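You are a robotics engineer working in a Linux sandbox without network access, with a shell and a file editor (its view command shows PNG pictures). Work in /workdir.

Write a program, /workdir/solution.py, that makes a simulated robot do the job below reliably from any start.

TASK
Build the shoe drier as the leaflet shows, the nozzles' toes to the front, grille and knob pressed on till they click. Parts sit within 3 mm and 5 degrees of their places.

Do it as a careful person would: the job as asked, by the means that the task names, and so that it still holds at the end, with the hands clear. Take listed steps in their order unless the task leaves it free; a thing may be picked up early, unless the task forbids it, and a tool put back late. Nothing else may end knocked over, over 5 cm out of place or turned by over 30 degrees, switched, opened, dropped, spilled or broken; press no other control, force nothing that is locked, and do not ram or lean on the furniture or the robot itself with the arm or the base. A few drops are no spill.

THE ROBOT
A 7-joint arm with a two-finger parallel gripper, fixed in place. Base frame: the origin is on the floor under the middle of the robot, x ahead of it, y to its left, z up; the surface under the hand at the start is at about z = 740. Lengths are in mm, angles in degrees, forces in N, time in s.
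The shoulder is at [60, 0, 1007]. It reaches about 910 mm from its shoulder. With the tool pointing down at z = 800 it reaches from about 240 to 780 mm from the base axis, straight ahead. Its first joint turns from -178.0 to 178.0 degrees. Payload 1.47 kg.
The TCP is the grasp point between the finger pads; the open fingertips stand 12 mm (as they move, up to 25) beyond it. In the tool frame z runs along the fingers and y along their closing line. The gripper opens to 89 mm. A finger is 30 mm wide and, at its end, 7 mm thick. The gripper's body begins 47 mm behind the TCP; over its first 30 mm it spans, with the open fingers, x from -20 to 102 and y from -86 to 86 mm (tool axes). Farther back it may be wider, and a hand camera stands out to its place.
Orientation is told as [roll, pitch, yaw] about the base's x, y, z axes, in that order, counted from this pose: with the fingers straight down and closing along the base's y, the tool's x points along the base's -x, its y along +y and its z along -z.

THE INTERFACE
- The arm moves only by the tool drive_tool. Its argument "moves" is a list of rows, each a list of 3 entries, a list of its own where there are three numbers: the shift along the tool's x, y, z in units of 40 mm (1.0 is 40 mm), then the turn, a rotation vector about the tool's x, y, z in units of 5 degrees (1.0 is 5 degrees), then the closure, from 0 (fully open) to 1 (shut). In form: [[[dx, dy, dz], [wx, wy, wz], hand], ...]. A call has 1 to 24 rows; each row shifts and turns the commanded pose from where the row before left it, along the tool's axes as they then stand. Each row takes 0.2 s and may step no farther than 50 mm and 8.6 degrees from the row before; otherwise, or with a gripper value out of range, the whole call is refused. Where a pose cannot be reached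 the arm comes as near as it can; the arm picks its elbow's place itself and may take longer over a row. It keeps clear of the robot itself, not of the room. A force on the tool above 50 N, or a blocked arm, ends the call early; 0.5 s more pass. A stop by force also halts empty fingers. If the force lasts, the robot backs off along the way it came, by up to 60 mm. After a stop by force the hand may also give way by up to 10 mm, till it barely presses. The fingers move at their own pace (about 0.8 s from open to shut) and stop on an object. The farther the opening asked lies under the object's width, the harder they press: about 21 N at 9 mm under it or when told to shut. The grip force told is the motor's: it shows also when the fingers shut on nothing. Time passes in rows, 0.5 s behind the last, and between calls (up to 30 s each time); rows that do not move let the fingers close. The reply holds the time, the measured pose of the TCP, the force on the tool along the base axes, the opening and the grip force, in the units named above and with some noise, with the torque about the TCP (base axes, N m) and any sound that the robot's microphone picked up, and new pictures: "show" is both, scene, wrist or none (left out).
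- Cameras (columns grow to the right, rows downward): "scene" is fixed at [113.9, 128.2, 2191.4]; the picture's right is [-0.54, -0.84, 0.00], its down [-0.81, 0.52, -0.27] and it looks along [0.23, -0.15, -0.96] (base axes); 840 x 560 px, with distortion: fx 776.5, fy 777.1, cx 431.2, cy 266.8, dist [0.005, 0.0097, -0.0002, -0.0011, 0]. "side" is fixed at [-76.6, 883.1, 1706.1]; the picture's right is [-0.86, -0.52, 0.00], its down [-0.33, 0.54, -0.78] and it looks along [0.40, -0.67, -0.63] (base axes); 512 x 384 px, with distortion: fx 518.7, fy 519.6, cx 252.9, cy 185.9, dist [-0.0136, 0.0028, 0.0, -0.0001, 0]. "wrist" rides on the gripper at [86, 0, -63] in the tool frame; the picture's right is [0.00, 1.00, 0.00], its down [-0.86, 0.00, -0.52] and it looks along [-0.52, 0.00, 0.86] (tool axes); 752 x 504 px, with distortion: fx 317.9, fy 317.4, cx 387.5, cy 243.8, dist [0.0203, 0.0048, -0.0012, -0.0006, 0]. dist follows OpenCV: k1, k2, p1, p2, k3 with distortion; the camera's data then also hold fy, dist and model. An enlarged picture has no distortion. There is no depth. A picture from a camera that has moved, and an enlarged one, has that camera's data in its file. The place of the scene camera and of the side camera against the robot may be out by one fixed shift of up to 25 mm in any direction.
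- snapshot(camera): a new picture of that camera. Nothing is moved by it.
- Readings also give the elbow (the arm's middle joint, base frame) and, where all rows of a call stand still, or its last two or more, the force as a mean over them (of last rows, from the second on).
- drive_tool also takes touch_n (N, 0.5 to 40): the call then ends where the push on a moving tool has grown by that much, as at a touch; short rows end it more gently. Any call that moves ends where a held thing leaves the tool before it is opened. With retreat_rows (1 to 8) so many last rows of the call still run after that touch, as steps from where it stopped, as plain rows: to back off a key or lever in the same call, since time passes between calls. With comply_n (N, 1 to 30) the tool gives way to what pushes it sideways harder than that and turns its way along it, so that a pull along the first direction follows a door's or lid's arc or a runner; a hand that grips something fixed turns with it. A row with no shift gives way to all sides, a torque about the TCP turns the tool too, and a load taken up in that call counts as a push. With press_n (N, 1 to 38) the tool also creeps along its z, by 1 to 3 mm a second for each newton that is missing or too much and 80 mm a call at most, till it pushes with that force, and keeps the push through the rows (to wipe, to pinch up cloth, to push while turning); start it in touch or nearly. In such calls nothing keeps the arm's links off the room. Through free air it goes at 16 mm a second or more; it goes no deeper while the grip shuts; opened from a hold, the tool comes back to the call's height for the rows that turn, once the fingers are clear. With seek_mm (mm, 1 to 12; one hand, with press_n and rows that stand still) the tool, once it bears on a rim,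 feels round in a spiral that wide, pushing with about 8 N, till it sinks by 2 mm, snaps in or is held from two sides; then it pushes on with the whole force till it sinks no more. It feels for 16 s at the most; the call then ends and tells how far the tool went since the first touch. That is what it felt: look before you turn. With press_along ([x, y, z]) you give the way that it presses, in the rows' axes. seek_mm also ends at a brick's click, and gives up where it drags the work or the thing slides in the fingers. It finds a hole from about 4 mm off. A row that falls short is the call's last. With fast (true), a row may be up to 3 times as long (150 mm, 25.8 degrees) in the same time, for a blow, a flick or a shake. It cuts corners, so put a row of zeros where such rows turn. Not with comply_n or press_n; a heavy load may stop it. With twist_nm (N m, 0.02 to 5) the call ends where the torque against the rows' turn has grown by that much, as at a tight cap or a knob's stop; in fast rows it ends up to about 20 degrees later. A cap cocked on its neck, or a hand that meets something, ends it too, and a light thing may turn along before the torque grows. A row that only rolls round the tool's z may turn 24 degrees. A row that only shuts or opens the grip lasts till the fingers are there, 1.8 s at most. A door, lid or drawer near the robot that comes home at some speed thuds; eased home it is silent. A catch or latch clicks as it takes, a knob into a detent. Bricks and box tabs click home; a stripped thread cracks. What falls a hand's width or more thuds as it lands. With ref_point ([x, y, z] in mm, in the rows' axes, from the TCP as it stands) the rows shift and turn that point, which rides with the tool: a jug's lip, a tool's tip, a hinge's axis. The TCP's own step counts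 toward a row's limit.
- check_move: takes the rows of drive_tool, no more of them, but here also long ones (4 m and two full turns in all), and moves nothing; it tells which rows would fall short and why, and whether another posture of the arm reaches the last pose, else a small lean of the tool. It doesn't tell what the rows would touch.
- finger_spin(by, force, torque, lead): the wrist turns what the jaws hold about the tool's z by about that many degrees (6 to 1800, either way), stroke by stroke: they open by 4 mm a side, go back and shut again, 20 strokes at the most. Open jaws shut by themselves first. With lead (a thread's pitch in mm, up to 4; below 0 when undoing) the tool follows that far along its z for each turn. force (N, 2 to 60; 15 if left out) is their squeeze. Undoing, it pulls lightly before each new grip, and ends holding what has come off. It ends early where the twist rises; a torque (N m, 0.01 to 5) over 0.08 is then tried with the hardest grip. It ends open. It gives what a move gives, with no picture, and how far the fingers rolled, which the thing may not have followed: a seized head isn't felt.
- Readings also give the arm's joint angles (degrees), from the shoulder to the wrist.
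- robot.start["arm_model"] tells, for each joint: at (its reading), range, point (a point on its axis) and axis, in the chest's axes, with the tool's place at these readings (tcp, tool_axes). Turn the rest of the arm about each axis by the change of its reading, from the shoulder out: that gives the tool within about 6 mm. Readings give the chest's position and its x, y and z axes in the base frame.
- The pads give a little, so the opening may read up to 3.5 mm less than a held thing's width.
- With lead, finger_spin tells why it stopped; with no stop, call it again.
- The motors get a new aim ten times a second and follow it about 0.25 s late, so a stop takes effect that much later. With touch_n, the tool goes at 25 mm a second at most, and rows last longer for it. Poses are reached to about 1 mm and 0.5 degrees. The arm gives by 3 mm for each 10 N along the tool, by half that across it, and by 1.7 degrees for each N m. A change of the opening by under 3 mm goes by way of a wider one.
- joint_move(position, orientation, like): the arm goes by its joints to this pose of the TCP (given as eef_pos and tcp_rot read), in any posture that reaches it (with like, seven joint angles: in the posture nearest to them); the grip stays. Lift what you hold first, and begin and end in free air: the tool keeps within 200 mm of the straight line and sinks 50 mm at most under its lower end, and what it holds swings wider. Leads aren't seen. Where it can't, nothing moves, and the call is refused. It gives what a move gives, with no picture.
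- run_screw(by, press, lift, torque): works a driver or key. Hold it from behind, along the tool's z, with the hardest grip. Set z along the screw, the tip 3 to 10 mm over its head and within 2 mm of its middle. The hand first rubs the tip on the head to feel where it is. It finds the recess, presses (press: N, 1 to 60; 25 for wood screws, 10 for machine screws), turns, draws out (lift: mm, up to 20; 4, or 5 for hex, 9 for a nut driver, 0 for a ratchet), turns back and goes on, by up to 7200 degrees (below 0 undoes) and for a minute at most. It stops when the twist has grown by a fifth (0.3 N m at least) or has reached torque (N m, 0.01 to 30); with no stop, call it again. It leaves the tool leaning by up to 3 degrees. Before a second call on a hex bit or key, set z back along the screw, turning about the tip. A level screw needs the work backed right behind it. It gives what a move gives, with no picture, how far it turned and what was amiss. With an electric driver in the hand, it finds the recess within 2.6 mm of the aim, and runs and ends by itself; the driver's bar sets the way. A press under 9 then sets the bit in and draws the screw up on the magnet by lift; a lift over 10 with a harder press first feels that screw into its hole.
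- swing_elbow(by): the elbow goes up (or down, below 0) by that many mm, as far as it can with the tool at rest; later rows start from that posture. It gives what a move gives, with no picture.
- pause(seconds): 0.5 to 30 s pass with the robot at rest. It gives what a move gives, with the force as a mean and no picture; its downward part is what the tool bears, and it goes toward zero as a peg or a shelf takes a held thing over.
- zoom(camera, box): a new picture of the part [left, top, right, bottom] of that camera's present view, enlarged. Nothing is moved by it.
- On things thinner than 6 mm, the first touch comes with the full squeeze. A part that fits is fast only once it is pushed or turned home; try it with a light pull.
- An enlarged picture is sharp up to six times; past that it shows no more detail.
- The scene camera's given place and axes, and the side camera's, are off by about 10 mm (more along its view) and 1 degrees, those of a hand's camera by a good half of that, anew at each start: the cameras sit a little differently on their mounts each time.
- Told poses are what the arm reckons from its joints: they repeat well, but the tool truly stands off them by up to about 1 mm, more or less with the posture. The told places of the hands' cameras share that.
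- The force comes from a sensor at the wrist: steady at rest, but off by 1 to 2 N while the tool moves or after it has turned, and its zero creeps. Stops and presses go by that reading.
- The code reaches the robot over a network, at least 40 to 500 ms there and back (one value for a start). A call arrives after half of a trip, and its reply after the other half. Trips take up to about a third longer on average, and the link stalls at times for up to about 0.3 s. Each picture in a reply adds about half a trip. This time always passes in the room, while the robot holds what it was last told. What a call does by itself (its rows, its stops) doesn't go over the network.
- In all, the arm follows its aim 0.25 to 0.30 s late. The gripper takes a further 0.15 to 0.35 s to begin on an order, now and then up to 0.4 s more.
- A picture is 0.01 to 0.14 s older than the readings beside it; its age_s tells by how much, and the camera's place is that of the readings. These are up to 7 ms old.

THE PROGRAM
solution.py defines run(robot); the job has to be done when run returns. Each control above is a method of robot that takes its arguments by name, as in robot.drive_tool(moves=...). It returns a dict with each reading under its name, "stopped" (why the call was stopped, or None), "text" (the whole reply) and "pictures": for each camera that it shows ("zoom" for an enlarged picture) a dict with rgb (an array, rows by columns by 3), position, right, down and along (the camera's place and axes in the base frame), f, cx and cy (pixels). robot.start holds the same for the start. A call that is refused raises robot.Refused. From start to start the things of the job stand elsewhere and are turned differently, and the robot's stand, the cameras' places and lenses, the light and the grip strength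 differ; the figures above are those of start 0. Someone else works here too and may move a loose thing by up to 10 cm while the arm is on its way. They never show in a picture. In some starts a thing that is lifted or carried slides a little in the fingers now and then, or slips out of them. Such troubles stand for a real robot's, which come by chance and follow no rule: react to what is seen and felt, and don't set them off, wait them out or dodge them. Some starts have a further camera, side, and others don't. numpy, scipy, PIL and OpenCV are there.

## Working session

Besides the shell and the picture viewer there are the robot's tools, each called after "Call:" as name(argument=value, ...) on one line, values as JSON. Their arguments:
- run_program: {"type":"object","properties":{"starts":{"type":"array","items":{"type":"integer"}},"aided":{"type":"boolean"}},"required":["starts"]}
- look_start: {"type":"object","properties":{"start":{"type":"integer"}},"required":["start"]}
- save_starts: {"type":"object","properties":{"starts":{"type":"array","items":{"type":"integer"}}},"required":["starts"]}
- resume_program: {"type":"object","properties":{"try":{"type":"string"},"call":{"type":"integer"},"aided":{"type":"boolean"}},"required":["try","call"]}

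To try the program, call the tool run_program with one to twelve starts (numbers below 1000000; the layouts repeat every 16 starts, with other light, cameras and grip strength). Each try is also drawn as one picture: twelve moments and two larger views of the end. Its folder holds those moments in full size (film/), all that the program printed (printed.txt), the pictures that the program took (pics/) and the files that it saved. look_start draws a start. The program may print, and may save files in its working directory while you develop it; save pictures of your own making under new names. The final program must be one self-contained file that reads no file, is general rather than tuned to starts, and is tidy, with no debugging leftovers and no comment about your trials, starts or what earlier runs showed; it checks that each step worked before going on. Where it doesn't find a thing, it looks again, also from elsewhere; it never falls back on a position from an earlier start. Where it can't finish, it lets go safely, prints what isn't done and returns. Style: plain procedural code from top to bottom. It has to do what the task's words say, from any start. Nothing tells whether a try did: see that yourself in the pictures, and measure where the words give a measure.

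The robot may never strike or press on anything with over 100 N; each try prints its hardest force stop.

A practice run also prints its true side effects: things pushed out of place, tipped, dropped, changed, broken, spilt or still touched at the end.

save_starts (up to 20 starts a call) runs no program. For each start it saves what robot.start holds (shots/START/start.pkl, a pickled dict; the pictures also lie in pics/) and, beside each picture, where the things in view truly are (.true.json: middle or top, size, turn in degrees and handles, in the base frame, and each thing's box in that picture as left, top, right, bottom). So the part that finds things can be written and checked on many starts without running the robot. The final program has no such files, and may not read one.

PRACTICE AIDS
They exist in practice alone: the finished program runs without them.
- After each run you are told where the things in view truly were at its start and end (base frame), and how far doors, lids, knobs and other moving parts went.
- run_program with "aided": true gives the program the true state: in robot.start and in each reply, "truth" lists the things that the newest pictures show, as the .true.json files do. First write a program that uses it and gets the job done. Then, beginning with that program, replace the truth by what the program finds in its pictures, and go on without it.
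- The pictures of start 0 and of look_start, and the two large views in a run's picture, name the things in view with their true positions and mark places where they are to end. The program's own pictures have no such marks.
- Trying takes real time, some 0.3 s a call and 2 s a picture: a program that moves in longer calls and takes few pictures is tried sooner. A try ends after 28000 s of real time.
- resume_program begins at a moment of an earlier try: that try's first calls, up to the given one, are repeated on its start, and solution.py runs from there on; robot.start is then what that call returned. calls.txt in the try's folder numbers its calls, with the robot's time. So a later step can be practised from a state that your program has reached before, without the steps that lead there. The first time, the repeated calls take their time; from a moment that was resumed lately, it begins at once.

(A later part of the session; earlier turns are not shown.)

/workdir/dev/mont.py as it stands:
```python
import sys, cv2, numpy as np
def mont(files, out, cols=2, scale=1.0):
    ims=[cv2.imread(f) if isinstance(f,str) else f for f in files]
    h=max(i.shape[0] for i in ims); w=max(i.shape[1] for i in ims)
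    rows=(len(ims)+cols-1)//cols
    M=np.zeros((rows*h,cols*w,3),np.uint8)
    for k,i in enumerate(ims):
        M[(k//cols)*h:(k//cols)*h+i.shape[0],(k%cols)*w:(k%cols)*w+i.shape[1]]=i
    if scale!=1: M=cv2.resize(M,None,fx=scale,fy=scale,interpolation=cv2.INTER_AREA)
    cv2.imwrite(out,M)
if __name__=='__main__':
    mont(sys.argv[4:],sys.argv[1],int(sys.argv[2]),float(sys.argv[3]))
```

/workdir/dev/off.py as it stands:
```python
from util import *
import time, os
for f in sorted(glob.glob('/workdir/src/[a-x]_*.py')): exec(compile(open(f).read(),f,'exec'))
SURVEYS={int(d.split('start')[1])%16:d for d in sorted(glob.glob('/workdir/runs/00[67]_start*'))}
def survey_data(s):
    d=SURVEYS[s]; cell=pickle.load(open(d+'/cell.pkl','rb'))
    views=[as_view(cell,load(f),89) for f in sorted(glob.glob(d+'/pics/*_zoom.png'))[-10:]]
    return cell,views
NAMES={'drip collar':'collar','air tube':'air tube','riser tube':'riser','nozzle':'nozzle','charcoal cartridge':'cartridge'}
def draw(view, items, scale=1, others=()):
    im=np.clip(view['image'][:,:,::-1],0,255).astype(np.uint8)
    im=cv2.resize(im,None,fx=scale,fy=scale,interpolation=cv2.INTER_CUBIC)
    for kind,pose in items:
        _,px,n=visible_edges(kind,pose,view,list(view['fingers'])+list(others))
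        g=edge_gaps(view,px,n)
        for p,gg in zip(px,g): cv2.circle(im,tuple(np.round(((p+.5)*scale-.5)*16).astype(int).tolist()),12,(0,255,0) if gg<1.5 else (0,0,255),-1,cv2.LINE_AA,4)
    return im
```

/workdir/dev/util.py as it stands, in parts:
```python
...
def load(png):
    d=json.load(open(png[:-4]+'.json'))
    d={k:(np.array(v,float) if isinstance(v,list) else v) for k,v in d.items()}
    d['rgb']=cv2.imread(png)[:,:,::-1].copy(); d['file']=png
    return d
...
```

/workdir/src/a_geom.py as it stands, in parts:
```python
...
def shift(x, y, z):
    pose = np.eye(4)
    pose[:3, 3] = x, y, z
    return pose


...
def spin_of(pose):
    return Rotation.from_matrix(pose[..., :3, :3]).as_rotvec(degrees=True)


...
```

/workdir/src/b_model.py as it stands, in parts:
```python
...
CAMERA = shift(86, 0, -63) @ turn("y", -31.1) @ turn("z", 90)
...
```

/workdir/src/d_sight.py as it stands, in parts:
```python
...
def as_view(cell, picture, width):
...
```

View /workdir/runs/008_start24/film.png

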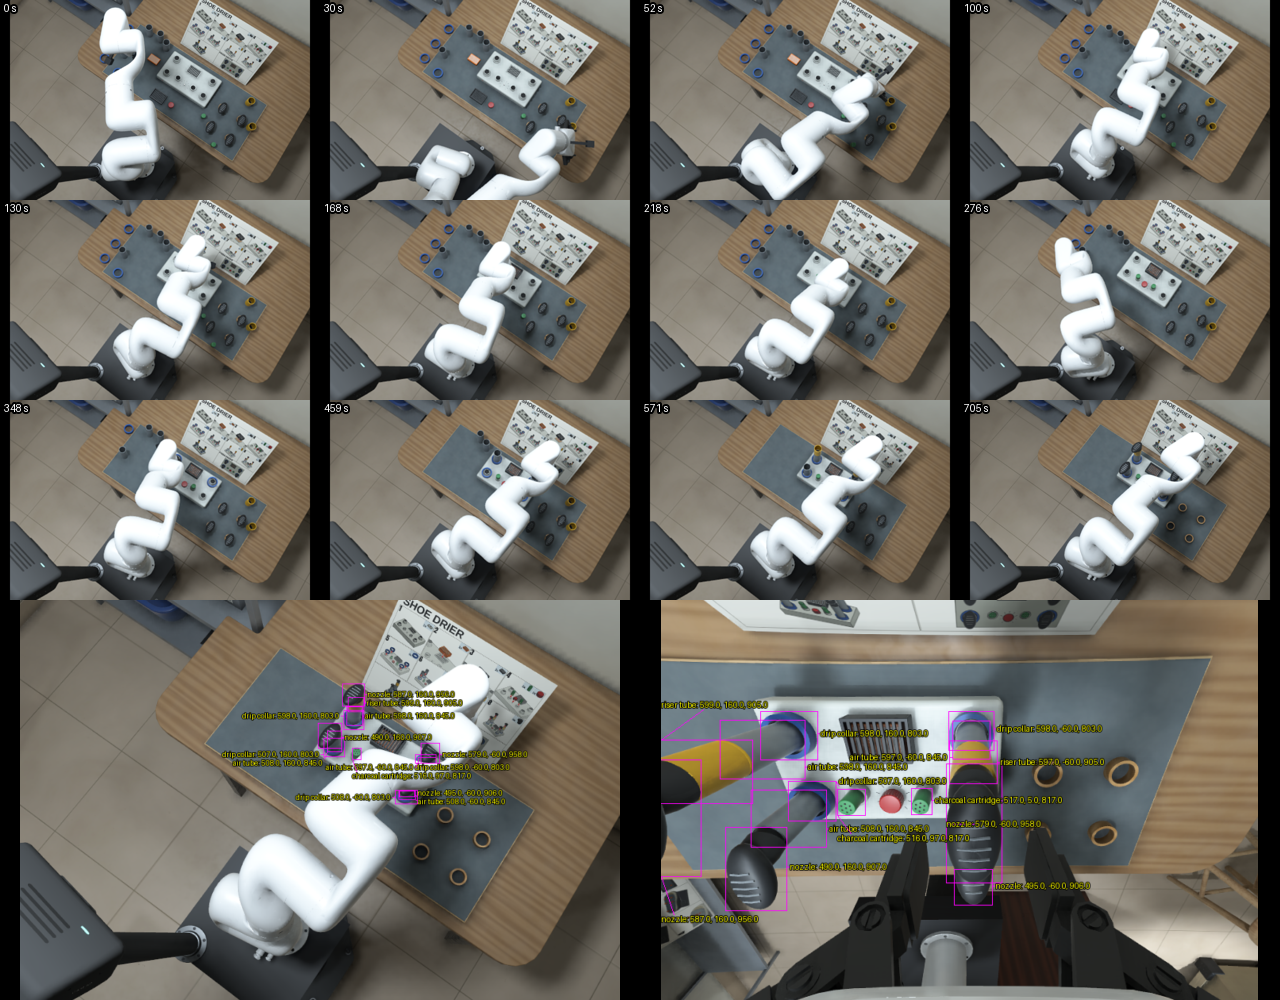

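```bash
cd /workdir && grep -v -e review -e ' fit ' -e PLAN runs/008_start24/log.txt | cut -c1-130 | sed 's/  */ /g; s/\.jpg//' | cut -d' ' -f2- ; grep -A12 -e '--- 7[1-4] ' runs/008_start25/replies.txt | grep -v -e joint -e elbow -e chest | tr '\n' ' '
```

```text
35 54.7 SURVEY 10 {}
40 87.6 hover filter 0.98 [-0.74 0.45 -0. ] 0.00 s001
44 94.0 closed 39.90 40.00 [-0.85 0.74 0.36] [ 0.1 -0. 0.01]
46 96.1 grip filter [0.88 0.84 0.70] [-1.81 -1.16 1.48] [-0.01 -0.89 -0.33] s002
48 99.5 grip filter [0.85 0.90 0.85] [ 1.05 0.35 -0.07] [-0.16 2.58 0.15] s003
48 99.5 seat base 1.00 120 [-0.67 0.15 0.05] [-0.13 -0.05 0.13] s004
50 104.4 lowered [ 0.49 -0.71 -0.51] [0.00 -2.50 3.00]
53 107.5 left filter 0.99 [0.09 0.43 0. ] 0.00 s005
58 115.7 hover grille 0.96 [-0.44 0.74 0. ] 0.00 s006
62 122.3 closed 54.80 54.00 [-0.33 -0.16 -0.42] [0.1 0.2 0.14]
64 124.4 grip grille [0.96 0.93 0.86] [-0.11 -1.13 0.28] [-0.29 -0.42 -0.18] s007
67 132.1 grip grille [0.88 0.85 0.80] [0.07 1.09 0.01] [0.24 0.37 0.02] s008
67 132.1 seat base 1.00 92 [ 0.1 -0.13 -0.21] [-0.18 0.1 0.06] s009
69 138.5 SOUND [heard: snap]
69 138.5 lowered [0.31 0.13 0.02] [0.20 -0.40 0.50]
70 141.2 pressed [ 0.51 0.43 -8.58]
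73 144.7 left grille 0.99 [0.41 0.31 0. ] 0.00 s010
78 154.4 hover cartridge 0.88 [-0.01 0.26 -2.02] 1.51 s011
82 160.8 closed 21.40 22.00 [0.09 0.17 0.83] [-0.25 -0.09 -0. ]
84 162.9 grip cartridge [0.81 0.80 0.78] [-3.95 0.67 1.54] [-0.14 -0.8 0.6 ] s012
86 167.5 grip cartridge [0.77 0.75 0.67] [-0.46 -0.83 -0.29] [-0.25 -0.27 -0.45] s013
86 167.5 seat base 1.00 188 [-0.22 0.54 0.35] [-0.12 -0.16 0.03] s014
88 172.4 lowered [ 0.66 0.2 10.38] [0.00 -0.30 0.40]
89 180.6 STOPPED stopped in row 8: it sank and bears again, or is held from two sides; the commanded pose is now the measured on
89 180.6 sought [-3.84 -0.7 -3.52]
92 183.7 left cartridge 0.85 [ 1.23 1.04 -0. ] 0.00 s015
97 193.6 hover cartridge 0.90 [-0.71 0.99 -0. ] 0.00 s016
200.4 closed 21.40 22.00 [-0.28 0.06 0.19] [-0. -0.4 0. ]
202.5 grip cartridge [0.79 0.75 0.68] [-3.12 -0.45 3.08] [-0.34 0.76 -0.16] s017
205.9 grip cartridge [0.81 0.79 0.71] [-0.63 0.21 0.4 ] [ 0.13 -0. 0.41] s018
205.9 seat base 1.00 181 [-0.04 0.35 0.17] [-0.15 -0.12 0.06] s019
210.8 lowered [ 1.31 0.81 10.47] [-0.40 0.00 0.30]
218.2 STOPPED stopped in row 8: it sank and bears again, or is held from two sides; the commanded pose is now the measured on
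218.2 sought [-3.79 1.21 -3.63]
221.3 left cartridge 0.84 [ 1.33 0.81 -0. ] 0.00 s020
230.9 hover knob 0.99 [ 0.28 1.21 -0. ] 0.00 s021
237.8 closed 30.00 29.00 [ 0.56 -0.07 -0.47] [ 0.3 -0.1 0.1]
239.8 grip knob [0.88 0.83 0.78] [-0.75 -0.57 0.43] [-0.44 -2.11 0.13] s022
244.4 grip knob [0.84 0.77 0.76] [ 0.42 -0.88 0.12] [0.79 0.51 0.38] s023
244.4 seat base 1.00 75 [-0.98 0.41 0.55] [0.11 0.04 0.05] s024
250.1 SOUND [heard: snap]
250.1 lowered [ 0.07 0.06 -0.89] [-0.80 -0.10 0.80]
252.8 pressed [ 0.27 0.36 -3.49]
255.3 SOUND [heard: pop]
256.9 left knob 0.96 [ 0.7 -0.08 0. ] 0.01 s025
267.1 hover collar 1.00 [-0.79 1. 0. ] 0.00 s026
273.8 closed 54.10 54.00 [-0.11 0.92 0.08] [ 0.2 0.1 -0.2]
275.8 grip collar [0.94 0.89 0.86] [-0.64 -1.04 -0.37] [ 0.72 -0.51 -0.24] s027
279.4 grip collar [0.95 0.92 0.86] [ 0.37 -0.28 0.32] [ 0.06 -0.13 0.02] s028
279.4 seat base 0.97 67 [-0.36 0.46 0.28] [-0.12 0.02 0.15] s029
286.2 lowered [ 0.17 -0.24 -0.35] [-1.00 -0.30 3.50]
289.5 left collar 0.92 [ 0.7 -0.33 -0. ] 0.00 s030
299.5 hover collar 1.00 [-0.62 0.81 0. ] 0.00 s031
305.7 closed 52.10 54.00 [0.01 0.01 0.08] [ 0.1 0.3 -0.1]
307.8 grip collar [0.91 0.88 0.82] [-0.08 -1.11 0.27] [ 0.52 -0.39 -0.05] s032
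312.9 grip collar [0.88 0.83 0.79] [-0.92 0.43 0.14] [-0.35 -0.11 -0.06] s033
312.9 seat base 1.00 84 [-0.19 0.75 -0.42] [ 0.02 -0.11 -0.04] s034
320.1 lowered [0.4 0.02 0.3 ] [-0.80 -0.20 3.70]
323.0 left collar 1.00 [ 0.66 -0.42 0. ] 0.00 s035
333.9 hover collar 0.97 [-0.79 0.73 -0. ] 0.00 s036
340.3 closed 54.10 54.00 [0.09 0.27 0.98] [-0.1 -0.2 -0.2]
342.1 grip collar [0.91 0.86 0.80] [-0.59 -1.09 0.2 ] [ 0.12 -0.36 -1.02] s037
345.9 grip collar [0.89 0.84 0.79] [ 0.16 -0.07 -0.02] [-0.6 -0.23 0.21] s038
345.9 seat base 0.91 74 [-0.31 0.66 0.55] [-0.17 0.04 -0.02] s039
353.2 lowered [-0.88 -0.28 -0.52] [0.00 -0.40 0.40]
356.4 left collar 0.92 [-0.42 -0.34 -0. ] 0.00 s040
365.4 hover collar 0.97 [-0.69 0.58 0. ] 0.00 s041
372.0 closed 54.10 54.00 [ 0.62 0.85 -0.13] [-0.26 -0.1 -0.2 ]
374.1 grip collar [0.98 0.93 0.89] [-0.41 -1.14 0.43] [ 0.06 -0.59 -0.96] s042
381.1 grip collar [0.95 0.91 0.88] [-0.14 1.07 0.01] [ 0.28 0.29 -0.83] s043
381.1 seat base 0.97 71 [0.3 0.92 0.32] [ 0.02 0.12 -0.21] s044
388.5 lowered [ 0.58 -0.4 -0.56] [-1.10 -0.20 4.40]
391.8 left collar 0.91 [ 0.84 -0.87 -0. ] 0.01 s045
404.5 hover air tube 0.93 [-0.36 1.03 -0. ] 0.00 s046
411.4 closed 34.60 36.00 [ 0.21 -0.33 -0.6 ] [-0.3 -0.2 0.2]
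413.2 grip air tube [0.80 0.76 0.72] [-0.29 0.31 0.23] [-0.95 0.03 -0.16] s047
416.5 grip air tube [0.86 0.82 0.78] [-0.1 -0.12 -0.27] [-0.01 0.07 -0.11] s048
416.5 seat base 0.97 114 [0.75 0.53 1.62] [ 0.13 -0.38 -0.05] s049
422.7 lowered [-0.66 -0.38 -1.47] [-0.60 -0.10 2.50]
425.6 left air tube 0.94 [ 1.01 -0.35 -0. ] 0.04 s050
434.1 hover air tube 0.93 [-0.67 0.64 -0. ] 0.00 s051
440.8 closed 35.60 36.00 [0.24 0.57 0.29] [-0.4 0.3 -0. ]
442.7 grip air tube [0.86 0.83 0.77] [-0.56 -0.62 -0.46] [-0.09 -0.03 0.13] s052
447.1 grip air tube [0.87 0.83 0.79] [0.26 0.23 0.24] [0.08 0.07 0.06] s053
447.1 seat base 0.99 96 [-0.51 0.3 -0.58] [ 0.07 0. -0.06] s054
453.2 lowered [-0.49 0.17 0.3 ] [-0.80 0.00 3.60]
456.2 left air tube 0.99 [-0.45 0.29 0. ] 0.00 s055
465.6 hover air tube 0.96 [-0.39 1.15 -0. ] 0.00 s056
472.0 closed 35.60 36.00 [-0.09 -0.31 -0.51] [0.3 0.2 0.1]
474.0 grip air tube [0.87 0.83 0.78] [-0.34 -0.4 0.11] [-0.5 -0. 0.35] s057
477.6 grip air tube [0.89 0.86 0.82] [ 0.51 -0.03 -0.47] [-0.03 0.08 0.16] s058
477.6 seat base 0.96 123 [0.07 0.82 0.57] [-0.03 -0.07 0.09] s059
484.0 lowered [ 0.95 0.45 -0.5 ] [-1.60 -0.50 4.00]
487.6 left air tube 0.94 [ 1.07 0.11 -0. ] 0.00 s060
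495.2 hover air tube 0.91 [-0.43 0.81 0. ] 0.00 s061
501.5 closed 35.60 36.00 [0.17 0.06 0.09] [ 0.1 0.2 -0.1]
503.3 grip air tube [0.91 0.88 0.83] [ 0.02 0.12 -0.11] [-0.88 0. -0.1 ] s062
507.8 grip air tube [0.82 0.78 0.75] [ 0.24 0.06 -0.52] [ 0.24 0.03 -0.07] s063
507.8 seat base 0.98 95 [-0.02 0.52 0.07] [-0.07 0.12 0.05] s064
514.2 lowered [ 0.23 -0.25 -0.04] [-0.90 0.10 3.50]
517.6 left air tube 0.98 [ 0.1 -0.11 -0. ] 0.02 s065
526.1 hover riser 0.96 [ 0.01 0.79 -0. ] 0.00 s066
532.8 closed 35.60 36.00 [-0.32 0.24 0.99] [-0.1 -0. -0.2]
534.8 grip riser [0.88 0.84 0.79] [-2.35 0.25 1.14] [-0.59 -0.77 0.37] s067
539.3 grip riser [0.94 0.91 0.85] [ 0.34 -0.05 -0.78] [-0.29 0.06 0.33] s068
539.3 seat air tube 0.87 148 [ 0.36 -0.6 -0.07] [-0.17 -0.01 -0. ] s069
545.1 lowered [-0.29 0.38 -0.31] [-1.00 0.20 2.40]
548.2 left riser 0.98 [ 0.94 0.66 -0. ] 0.00 s070
558.6 hover riser 0.98 [-0.04 0.99 0. ] 0.00 s071
565.5 closed 35.30 36.00 [0.46 0.62 0.29] [ 0.2 0.2 -0.3]
567.4 grip riser [0.80 0.77 0.72] [-1.28 0.32 0.66] [-0.24 -0.64 0.27] s072
571.4 grip riser [0.90 0.84 0.76] [-0.19 -0.2 -0.73] [-0.48 -0.07 -0.58] s073
571.4 seat air tube 0.93 123 [-0.45 -0.08 -0.26] [-0.08 -0.08 0. ] s074
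577.4 lowered [ 0.5 -0.2 -0.07] [-0.50 0.20 2.90]
580.9 left riser 1.00 [ 1.49 0.09 -0. ] 0.00 s075
589.0 hover nozzle 0.93 [ 0.78 1.22 -0. ] 0.00 s076
595.4 closed 36.30 38.00 [ 0.32 -0.36 0.17] [-0.2 -0.3 -0.27]
597.5 grip nozzle [0.89 0.84 0.81] [-3.5 -0.16 1.3 ] [ 0.33 -2.39 0.42] s077
602.0 grip nozzle [0.86 0.84 0.77] [-0.23 -0.31 0.35] [-0.1 -0.11 -0.01] s078
602.0 seat air tube 0.86 144 [ 0.54 -0.25 -0.19] [-0.09 0. 0. ] s079
606.8 lowered [ 0.48 -0.16 11.34] [-0.10 0.10 0.50]
609.7 STOPPED stopped in row 8: it sank and bears again, or is held from two sides; the commanded pose is now the measured on
609.7 sought [-0.72 0.34 2.14]
612.8 left nozzle 0.82 [0.04 0.67 3.85] 11.82 s080
621.9 hover nozzle 0.91 [0.22 1.21 0. ] 0.00 s081
628.6 closed 36.30 38.00 [-0.38 0.48 1.27] [ 0.2 -0.3 -0.31]
630.5 grip nozzle [0.92 0.87 0.83] [-3.51 -0.82 1.61] [ 0.08 -2.51 -0.28] s082
633.3 grip nozzle [0.84 0.81 0.76] [ 0.45 0.52 -0.71] [-0.57 -0.15 -0.27] s083
633.3 seat air tube 0.85 143 [-0.47 -0.35 -0.14] [-0.09 -0.01 -0. ] s084
639.2 lowered [-0.09 0.41 -0.94] [-1.80 -0.40 3.70]
642.7 left nozzle 0.96 [ 1.36 0.54 -0. ] 0.00 s085
650.8 hover nozzle 0.98 [ 0.41 0.85 -0. ] 0.00 s086
657.3 closed 36.30 38.00 [-0.61 0.13 -0.13] [-0.3 0.2 0.06]
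659.4 grip nozzle [0.84 0.80 0.72] [-3.52 -0.27 1.67] [-0.17 -2.64 -0.07] s087
664.5 grip nozzle [0.86 0.83 0.78] [ 0.58 0.32 -0.27] [-0.19 0.22 0.13] s088
664.5 seat riser 0.89 93 [ 0.86 0.56 -0.23] [-0.19 0.04 0. ] s089
670.3 lowered [-0.42 0.21 -1.66] [-0.50 -0.10 1.90]
673.5 left nozzle 0.95 [ 1.31 0.01 -0. ] 0.00 s090
683.0 hover nozzle 0.98 [ 0.74 1.29 -0. ] 0.00 s091
689.8 closed 36.30 38.00 [ 0.28 -0.29 0.67] [ 0.1 -0.3 -0.39]
691.7 grip nozzle [0.88 0.85 0.81] [-3.54 -0.71 0.87] [ 0.03 -3.06 -0.22] s092
695.3 grip nozzle [0.88 0.82 0.77] [ 0.18 -0.38 0.22] [ 0.08 0.48 -0.14] s093
695.3 seat riser 0.93 96 [1.56 0.1 0.27] [ 0.06 -0.04 -0. ] s094
701.3 lowered [-0.22 0.31 0.97] [-1.10 0.10 5.30]
705.1 left nozzle 0.81 [-1.57 0.35 2.68] 12.11 s095
705.1 END cpu 71.71
--- 71 drive_tool rows=8 {'press_n': 12, 'press_along': [0.21132479645538865, 0.0034118181746519566, 0.9774099395339868], 'seek_mm': 3} time: 168.9 eef_pos: [594.0, -2.9, 830.9] tcp_rot: [-0.2, -11.9, 89.5] force: [0.8, 0.3, 0.5] mean force: [-2.66, 0.18, 6.33] torque: [0.01, 0.04, 0.02] width: 54.8 gripper_force: 27.5 the tool went since the first touch: [-0.5, 1.1, -6.4] -- --- 72 drive_tool rows=10 {'press_n': 30, 'press_along': [0.20620418539662969, 0.0034156337736546555, 0.9785030236901862]} time: 171.7 eef_pos: [594.4, -3.0, 819.8] tcp_rot: [0.0, -12.0, 89.6] force: [-15.3, 0.5, 29.7] mean force: [-11.67, 0.47, 22.44] torque: [0.1, 0.53, 0.01] width: 54.8 gripper_force: 27.7 -- --- 73 drive_tool rows=1 {} time: 174.1 eef_pos: [594.7, -3.0, 820.8] tcp_rot: [0.0, -12.0, 89.7] force: [-0.1, 0.2, -0.1] mean force: [-0.16, 0.32, 0.3] torque: [-0.02, -0.02, 0.0] width: 66.0 gripper_force: 0.0 -- --- 74 drive_tool rows=5 {} time: 175.9 eef_pos: [594.3, -3.3, 864.7] tcp_rot: [-0.1, -12.0, 89.7] force: [0.4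, -0.5, -0.1] torque: [0.06, 0.07, 0.0] width: 66.0 gripper_force: 0.0 
```

```bash
cd /workdir && python3 dev/mont.py v/m.png 3 0.85 runs/008_start25/s00{3,4,8}.jpg runs/008_start25/s0{17,18,19,23,28,29}.jpg; python3 -c "
import pickle,glob,numpy as np
from scipy.spatial.transform import Rotation as R
for s in (24,25):
    c=pickle.load(open(sorted(glob.glob(f'runs/008_start{s}/c*.pkl'))[20],'rb')); print(c['mount'][:3,3],R.from_matrix(c['mount'][:3,:3]).as_rotvec(degrees=True),c['base'][:3,3],c['base'][1,0]*57.3)"
```

```text
[ -5.03128683   1.43152373 -10.92571952] [ 0.34451209  0.08754794 -0.05661186] [551.71175317  50.07321365 749.84847746] 0.08854852371540696
[ 8.01589423  2.27574107 -6.54818429] [-0.31980248 -0.05043078  0.02185883] [ 5.52774179e+02 -1.06757832e-01  7.50643300e+02] -0.5243542860112461
```

View /workdir/v/m.png

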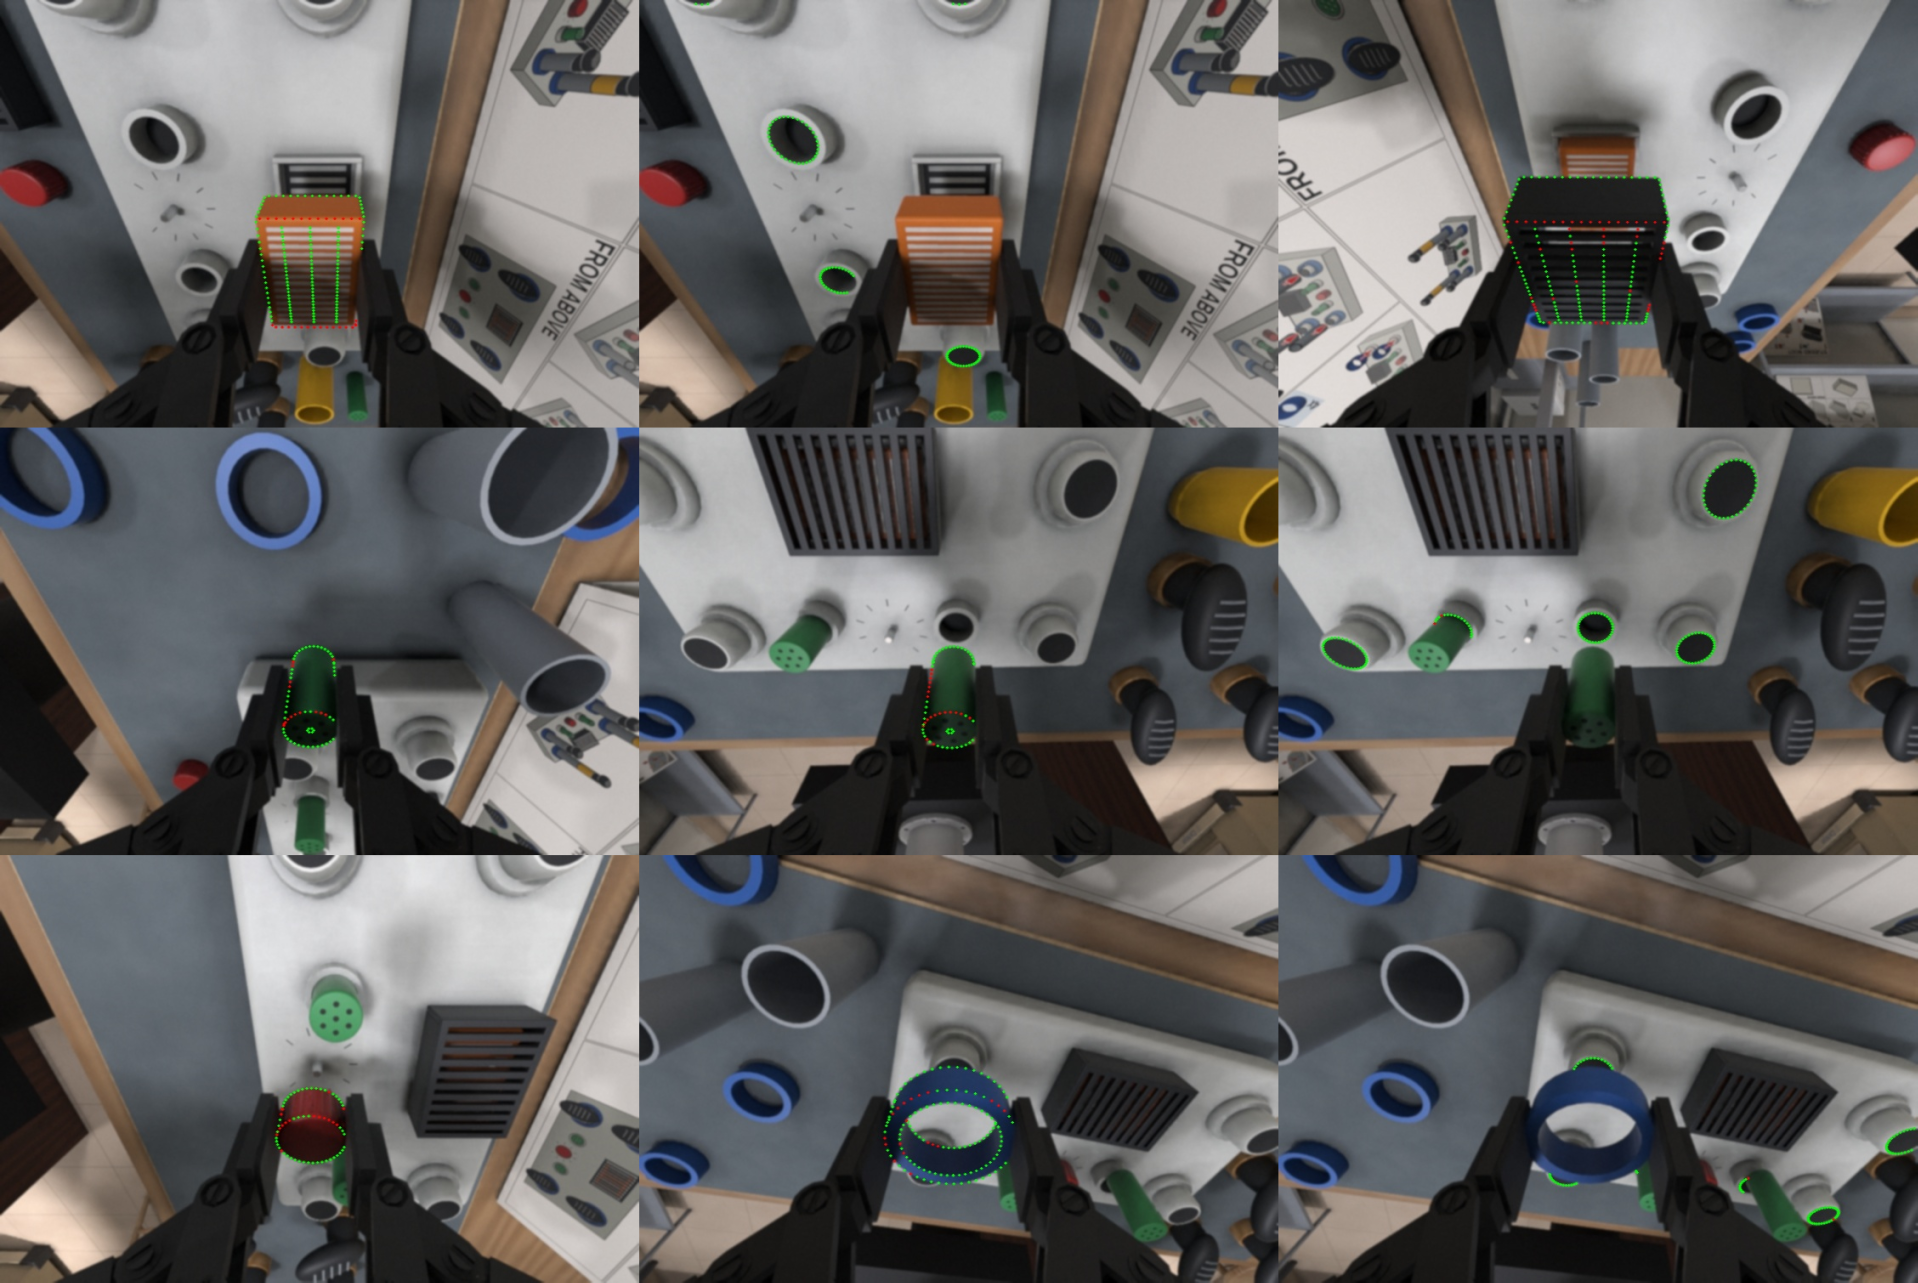

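```bash
cd /workdir && cat > dev/rep.py <<'EOF'
import sys,re
t=open(sys.argv[1]+'/replies.txt').read().split('--- ')[1:]
for b in t:
    n=int(b.split()[0])
    if int(sys.argv[2])<=n<=int(sys.argv[3]):
        print(re.sub(r"(\.\d\d)\d+",r"\1",' | '.join(l for l in b.splitlines() if not l.startswith(('chest','elbow')+(() if len(sys.argv)>4 else ('joint',))))))
EOF
python3 dev/rep.py runs/008_start24 126 132; python3 dev/rep.py runs/008_start24 69 71;  python3 dev/rep.py runs/008_start25 128 130; cd dev; cat > t12.py <<'EOF'
from off import *
def state(run,n):
    cell=pickle.load(open(f'{run}/c{n:03d}.pkl','rb')); return cell, as_view(cell,load(f'{run}/pics/{n:03d}_zoom.png'),cell['reply']['width'])
if __name__=='__main__':
  run='/workdir/runs/008_start24'
  print(sorted(os.listdir(run+'/pics'))[40:60:2])
  for f in sorted(glob.glob(run+'/c*.pkl'))[17:40]:
    n=int(f[-7:-4]); cell,v=state(run,n); d=inv(cell['tool'])@v['told']@inv(CAMERA); print(n,d[:3,3],spin_of(d),cell['reply']['tcp_rot'])
EOF
python3 t12.py
```

```text
126 drive_tool rows=12 {'touch_n': 6} | time: 250.1 | eef_pos: [506.1, 49.4, 823.1] | tcp_rot: [0.3, 1.6, -89.2] | force: [-0.8, -0.1, 0.8] | torque: [-0.09, -0.05, 0.0] | width: 30.0 | gripper_force: 23.6 | heard: snap | stopped in row 12: the force on the tool changed by as much as was asked; the commanded pose now lies on the row's line, as far along as the tool got
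127 drive_tool rows=10 {'press_n': 30, 'press_along': [-0.02, -0.00, 0.99]} | time: 252.8 | eef_pos: [506.3, 49.7, 820.5] | tcp_rot: [0.0, 1.7, -89.3] | force: [-17.0, -2.8, 31.1] | mean force: [-14.37, -2.37, 25.9] | torque: [-0.1, 0.41, 0.0] | width: 30.0 | gripper_force: 23.2
128 drive_tool rows=1 {} | time: 255.3 | eef_pos: [506.7, 49.6, 821.0] | tcp_rot: [0.0, 1.7, -89.3] | force: [-0.1, 0.0, 0.0] | mean force: [-0.26, -0.29, 0.64] | torque: [0.0, -0.02, 0.0] | width: 41.2 | gripper_force: 0.0 | heard: pop
129 drive_tool rows=5 {} | time: 256.9 | eef_pos: [506.3, 50.2, 866.6] | tcp_rot: [0.2, 1.7, -89.4] | force: [0.0, -0.1, -0.1] | torque: [0.01, 0.0, 0.0] | width: 41.2 | gripper_force: 0.1
130 zoom rows=0 {'camera': 'wrist', 'box': [151, 109, 617, 421]} | 1.62 times; it has an f, cx and cy of its own
131 drive_tool rows=1 {} | time: 260.9 | eef_pos: [506.3, 50.1, 866.3] | tcp_rot: [0.2, 1.7, -89.4] | force: [0.1, 0.2, -0.1] | mean force: [0.12, 0.14, -0.06] | torque: [-0.03, 0.01, 0.0] | width: 88.4 | gripper_force: 0.0
132 drive_tool rows=12 {} | time: 264.0 | eef_pos: [349.6, 344.7, 979.7] | tcp_rot: [0.1, 30.9, -120.0] | force: [0.2, 0.1, -0.1] | torque: [-0.01, 0.01, 0.01] | width: 88.4 | gripper_force: 0.1
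69 drive_tool rows=15 {'touch_n': 6} | time: 138.5 | eef_pos: [594.1, 49.9, 826.8] | tcp_rot: [0.0, -0.1, 90.0] | force: [0.2, -0.4, 0.5] | torque: [0.15, 0.06, 0.01] | width: 54.8 | gripper_force: 23.7 | heard: snap | stopped in row 15: the force on the tool changed by as much as was asked; the commanded pose now lies on the row's line, as far along as the tool got
70 drive_tool rows=10 {'press_n': 30, 'press_along': [0.00, -0.0, 0.99]} | time: 141.2 | eef_pos: [594.3, 50.2, 818.2] | tcp_rot: [-0.2, 0.3, 90.0] | force: [-11.7, -1.3, 26.4] | mean force: [-10.31, -1.25, 22.83] | torque: [-0.01, 0.35, -0.04] | width: 54.8 | gripper_force: 23.5
71 drive_tool rows=1 {} | time: 142.9 | eef_pos: [595.1, 50.0, 817.6] | tcp_rot: [-0.2, 0.3, 90.0] | force: [-0.3, 0.0, -0.2] | mean force: [-0.49, -0.18, 0.55] | torque: [0.0, -0.05, 0.01] | width: 66.0 | gripper_force: 0.1
128 drive_tool rows=11 {'touch_n': 6} | time: 298.5 | eef_pos: [506.4, 1.8, 824.3] | tcp_rot: [-0.2, -1.6, -91.2] | force: [-0.8, 0.2, 0.7] | torque: [0.0, -0.13, -0.01] | width: 30.0 | gripper_force: 27.6 | heard: snap | stopped in row 11: the force on the tool changed by as much as was asked; the commanded pose now lies on the row's line, as far along as the tool got
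129 drive_tool rows=10 {'press_n': 30, 'press_along': [0.02, 0.00, 0.99]} | time: 301.3 | eef_pos: [506.4, 1.6, 820.4] | tcp_rot: [-0.2, -1.7, -91.4] | force: [-16.9, 1.0, 30.2] | mean force: [-14.89, 0.87, 25.87] | torque: [0.11, 0.13, -0.1] | width: 30.0 | gripper_force: 27.5
130 drive_tool rows=1 {} | time: 303.7 | eef_pos: [506.8, 1.4, 821.2] | tcp_rot: [-0.3, -1.7, -91.4] | force: [0.5, 0.1, 0.3] | mean force: [0.31, 0.21, 0.28] | torque: [-0.02, 0.07, 0.0] | width: 40.8 | gripper_force: 0.1 | heard: pop
['047_zoom.json', '051_zoom.json', '058_zoom.json', '061_zoom.json', '067_zoom.json', '071_zoom.json', '073_zoom.json', '080_zoom.json', '084_zoom.json', '091_zoom.json']
38 [167.75 180.49  36.67] [ 14.99  -2.15 -26.01] [0.1, 31.1, 149.9]Traceback (most recent call last):
  File "/workdir/dev/t12.py", line 8, in <module>
    n=int(f[-7:-4]); cell,v=state(run,n); d=inv(cell['tool'])@v['told']@inv(CAMERA); print(n,d[:3,3],spin_of(d),cell['reply']['tcp_rot'])
                            ~~~~~^^^^^^^
  File "/workdir/dev/t12.py", line 3, in state
    cell=pickle.load(open(f'{run}/c{n:03d}.pkl','rb')); return cell, as_view(cell,load(f'{run}/pics/{n:03d}_zoom.png'),cell['reply']['width'])
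                                                                                  ~~~~^^^^^^^^^^^^^^^^^^^^^^^^^^^^^^^^
  File "/workdir/dev/util.py", line 7, in load
    d=json.load(open(png[:-4]+'.json'))
                ~~~~^^^^^^^^^^^^^^^^^^
FileNotFoundError: [Errno 2] No such file or directory: '/workdir/runs/008_start24/pics/040_zoom.json'
```

```bash
cd /workdir/dev; cat >> off.py <<'EOF'
def state(run,n):
    run=run if run.startswith('/') else '/workdir/runs/'+run
    C=sorted(glob.glob(run+'/c[0-9]*.pkl')); Z=sorted(glob.glob(run+'/pics/*_zoom.png'),key=lambda f:int(os.path.basename(f).split('_')[0]))
    i=C.index(f'{run}/c{n:03d}.pkl'); cell=pickle.load(open(C[i],'rb'))
    return cell, as_view(cell,load(Z[i]),cell['reply']['width'])
def logged(run,word):
    return [(int(l.split()[0]),l) for l in open('/workdir/runs/'+run+'/log.txt') if word in l]
EOF
cat > t12.py <<'EOF'
from off import *
run='008_start24'
for n,l in logged(run,' grip ')[:16]:
    cell,v=state(run,n); d=inv(cell['tool'])@v['told']; print(n,d[:3,3],spin_of(d@inv(CAMERA)),cell['reply']['tcp_rot'],l.split(']')[1])
EOF
python3 t12.py; sed -n 45,60p ../runs/008_start24/calls.txt | cut -c1-200
```

```text
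46 [ 86.41  -0.7  -63.35] [ 0.02 -0.11 -0.03] [0.1, -12.0, -90.3]  [-1.81 -1.16  1.48
48 [ 86.35  -0.49 -63.72] [-0.07 -0.08 -0.03] [0.2, -11.1, -90.3]  [ 1.05  0.35 -0.07
64 [ 86.38  -0.79 -63.2 ] [-0.07 -0.08 -0.01] [0.1, -0.2, -89.8]  [-0.11 -1.13  0.28
67 [ 86.01   0.54 -63.25] [ 0.07  0.09 -0.09] [-0.1, 0.1, 89.9]  [0.07 1.09 0.01
84 [ 85.79   0.85 -63.43] [-0.03  0.07  0.01] [-0.2, 1.6, 105.0]  [-3.95  0.67  1.54
86 [ 85.58  -0.17 -63.36] [-0.13 -0.09  0.02] [0.1, 0.9, -164.2]  [-0.46 -0.83 -0.29
103 [ 86.07  -0.64 -63.3 ] [-0.07 -0.06 -0.07] [0.0, 0.4, -135.1]  [-3.12 -0.45  3.08
105 [ 85.56  -0.23 -63.4 ] [-0.1   0.05 -0.03] [-0.3, -0.4, 180.0]  [-0.63  0.21  0.4 
122 [ 85.71  -0.32 -63.25] [-0.11  0.05 -0.04] [0.3, 0.1, -179.9]  [-0.75 -0.57  0.43
124 [ 86.63  -0.85 -63.42] [ 0.02 -0.16 -0.04] [-0.5, 2.4, -90.2]  [ 0.42 -0.88  0.12
141 [ 85.57  -0.47 -63.65] [-0.02 -0.09 -0.04] [0.2, -0.1, -120.2]  [-0.64 -1.04 -0.37
143 [ 85.86  -0.95 -63.21] [-0.09 -0.11 -0.09] [0.3, 0.4, -135.1]  [ 0.37 -0.28  0.32
159 [ 86.87  -0.74 -63.26] [-0.06 -0.11 -0.04] [0.1, -0.3, -90.1]  [-0.08 -1.11  0.27
161 [ 85.73  -0.46 -63.26] [-0.11  0.   -0.1 ] [0.4, 0.3, -180.0]  [-0.92  0.43  0.14
177 [ 86.22  -0.71 -63.2 ] [-0.02 -0.11 -0.07] [-0.1, 0.2, -90.2]  [-0.59 -1.09  0.2 
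179 [ 86.36  -0.75 -63.25] [-0.04 -0.11 -0.04] [0.2, 0.5, -120.8]  [ 0.16 -0.07 -0.02
45 96.1 s drive_tool
46 96.2 s zoom
47 99.5 s drive_tool
48 99.6 s zoom
49 102.1 s drive_tool
50 104.4 s drive_tool
51 105.6 s drive_tool
52 107.5 s drive_tool
53 107.6 s zoom
54 109.5 s drive_tool
55 112.3 s drive_tool
56 112.4 s zoom
57 115.7 s drive_tool
58 115.8 s zoom
59 117.1 s drive_tool
60 119.8 s drive_tool
```

```bash
cd /workdir/dev; cat > t12.py <<'EOF'
from off import *
for run in ('008_start24','008_start25'):
    run='/workdir/runs/'+run
    C=sorted(glob.glob(run+'/c[0-9]*.pkl')); Z=sorted(glob.glob(run+'/pics/*_zoom.json'))
    A=[];B=[];W=[]
    for c,z in zip(C,Z):
        T=pickle.load(open(c,'rb'))['tool']; p=json.load(open(z))
        M=shift(*p['position']); M[:3,:3]=Rotation.from_matrix(np.transpose([p['right'],p['down'],p['along']])).as_matrix()
        H=M@inv(CAMERA); A.append(np.hstack([np.eye(3),T[:3,:3]])); B.append(H[:3,3]-T[:3,3]); W.append(spin_of(H@inv(T)))
    A=np.vstack(A)
    for Y in (B,W):
        y=np.ravel(Y); x=np.linalg.lstsq(A,y,rcond=None)[0]; r=(y-A@x).reshape(-1,3); print(x,r.std(0),abs(r).max(0))
EOF
python3 t12.py
```

```text
[-0.61  0.02  0.08  0.18  0.03 -0.26] [0.19 0.19 0.21] [0.69 0.55 0.54]
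[-0.09 -0.03  0.05 -0.   -0.03  0.01] [0.03 0.03 0.03] [0.07 0.08 0.08]
[ 0.73 -0.09  0.27  0.15 -0.08 -0.06] [0.26 0.24 0.25] [0.9  0.61 0.83]
[-0.04 -0.05 -0.1  -0.01 -0.03 -0.  ] [0.03 0.04 0.04] [0.11 0.11 0.13]
```

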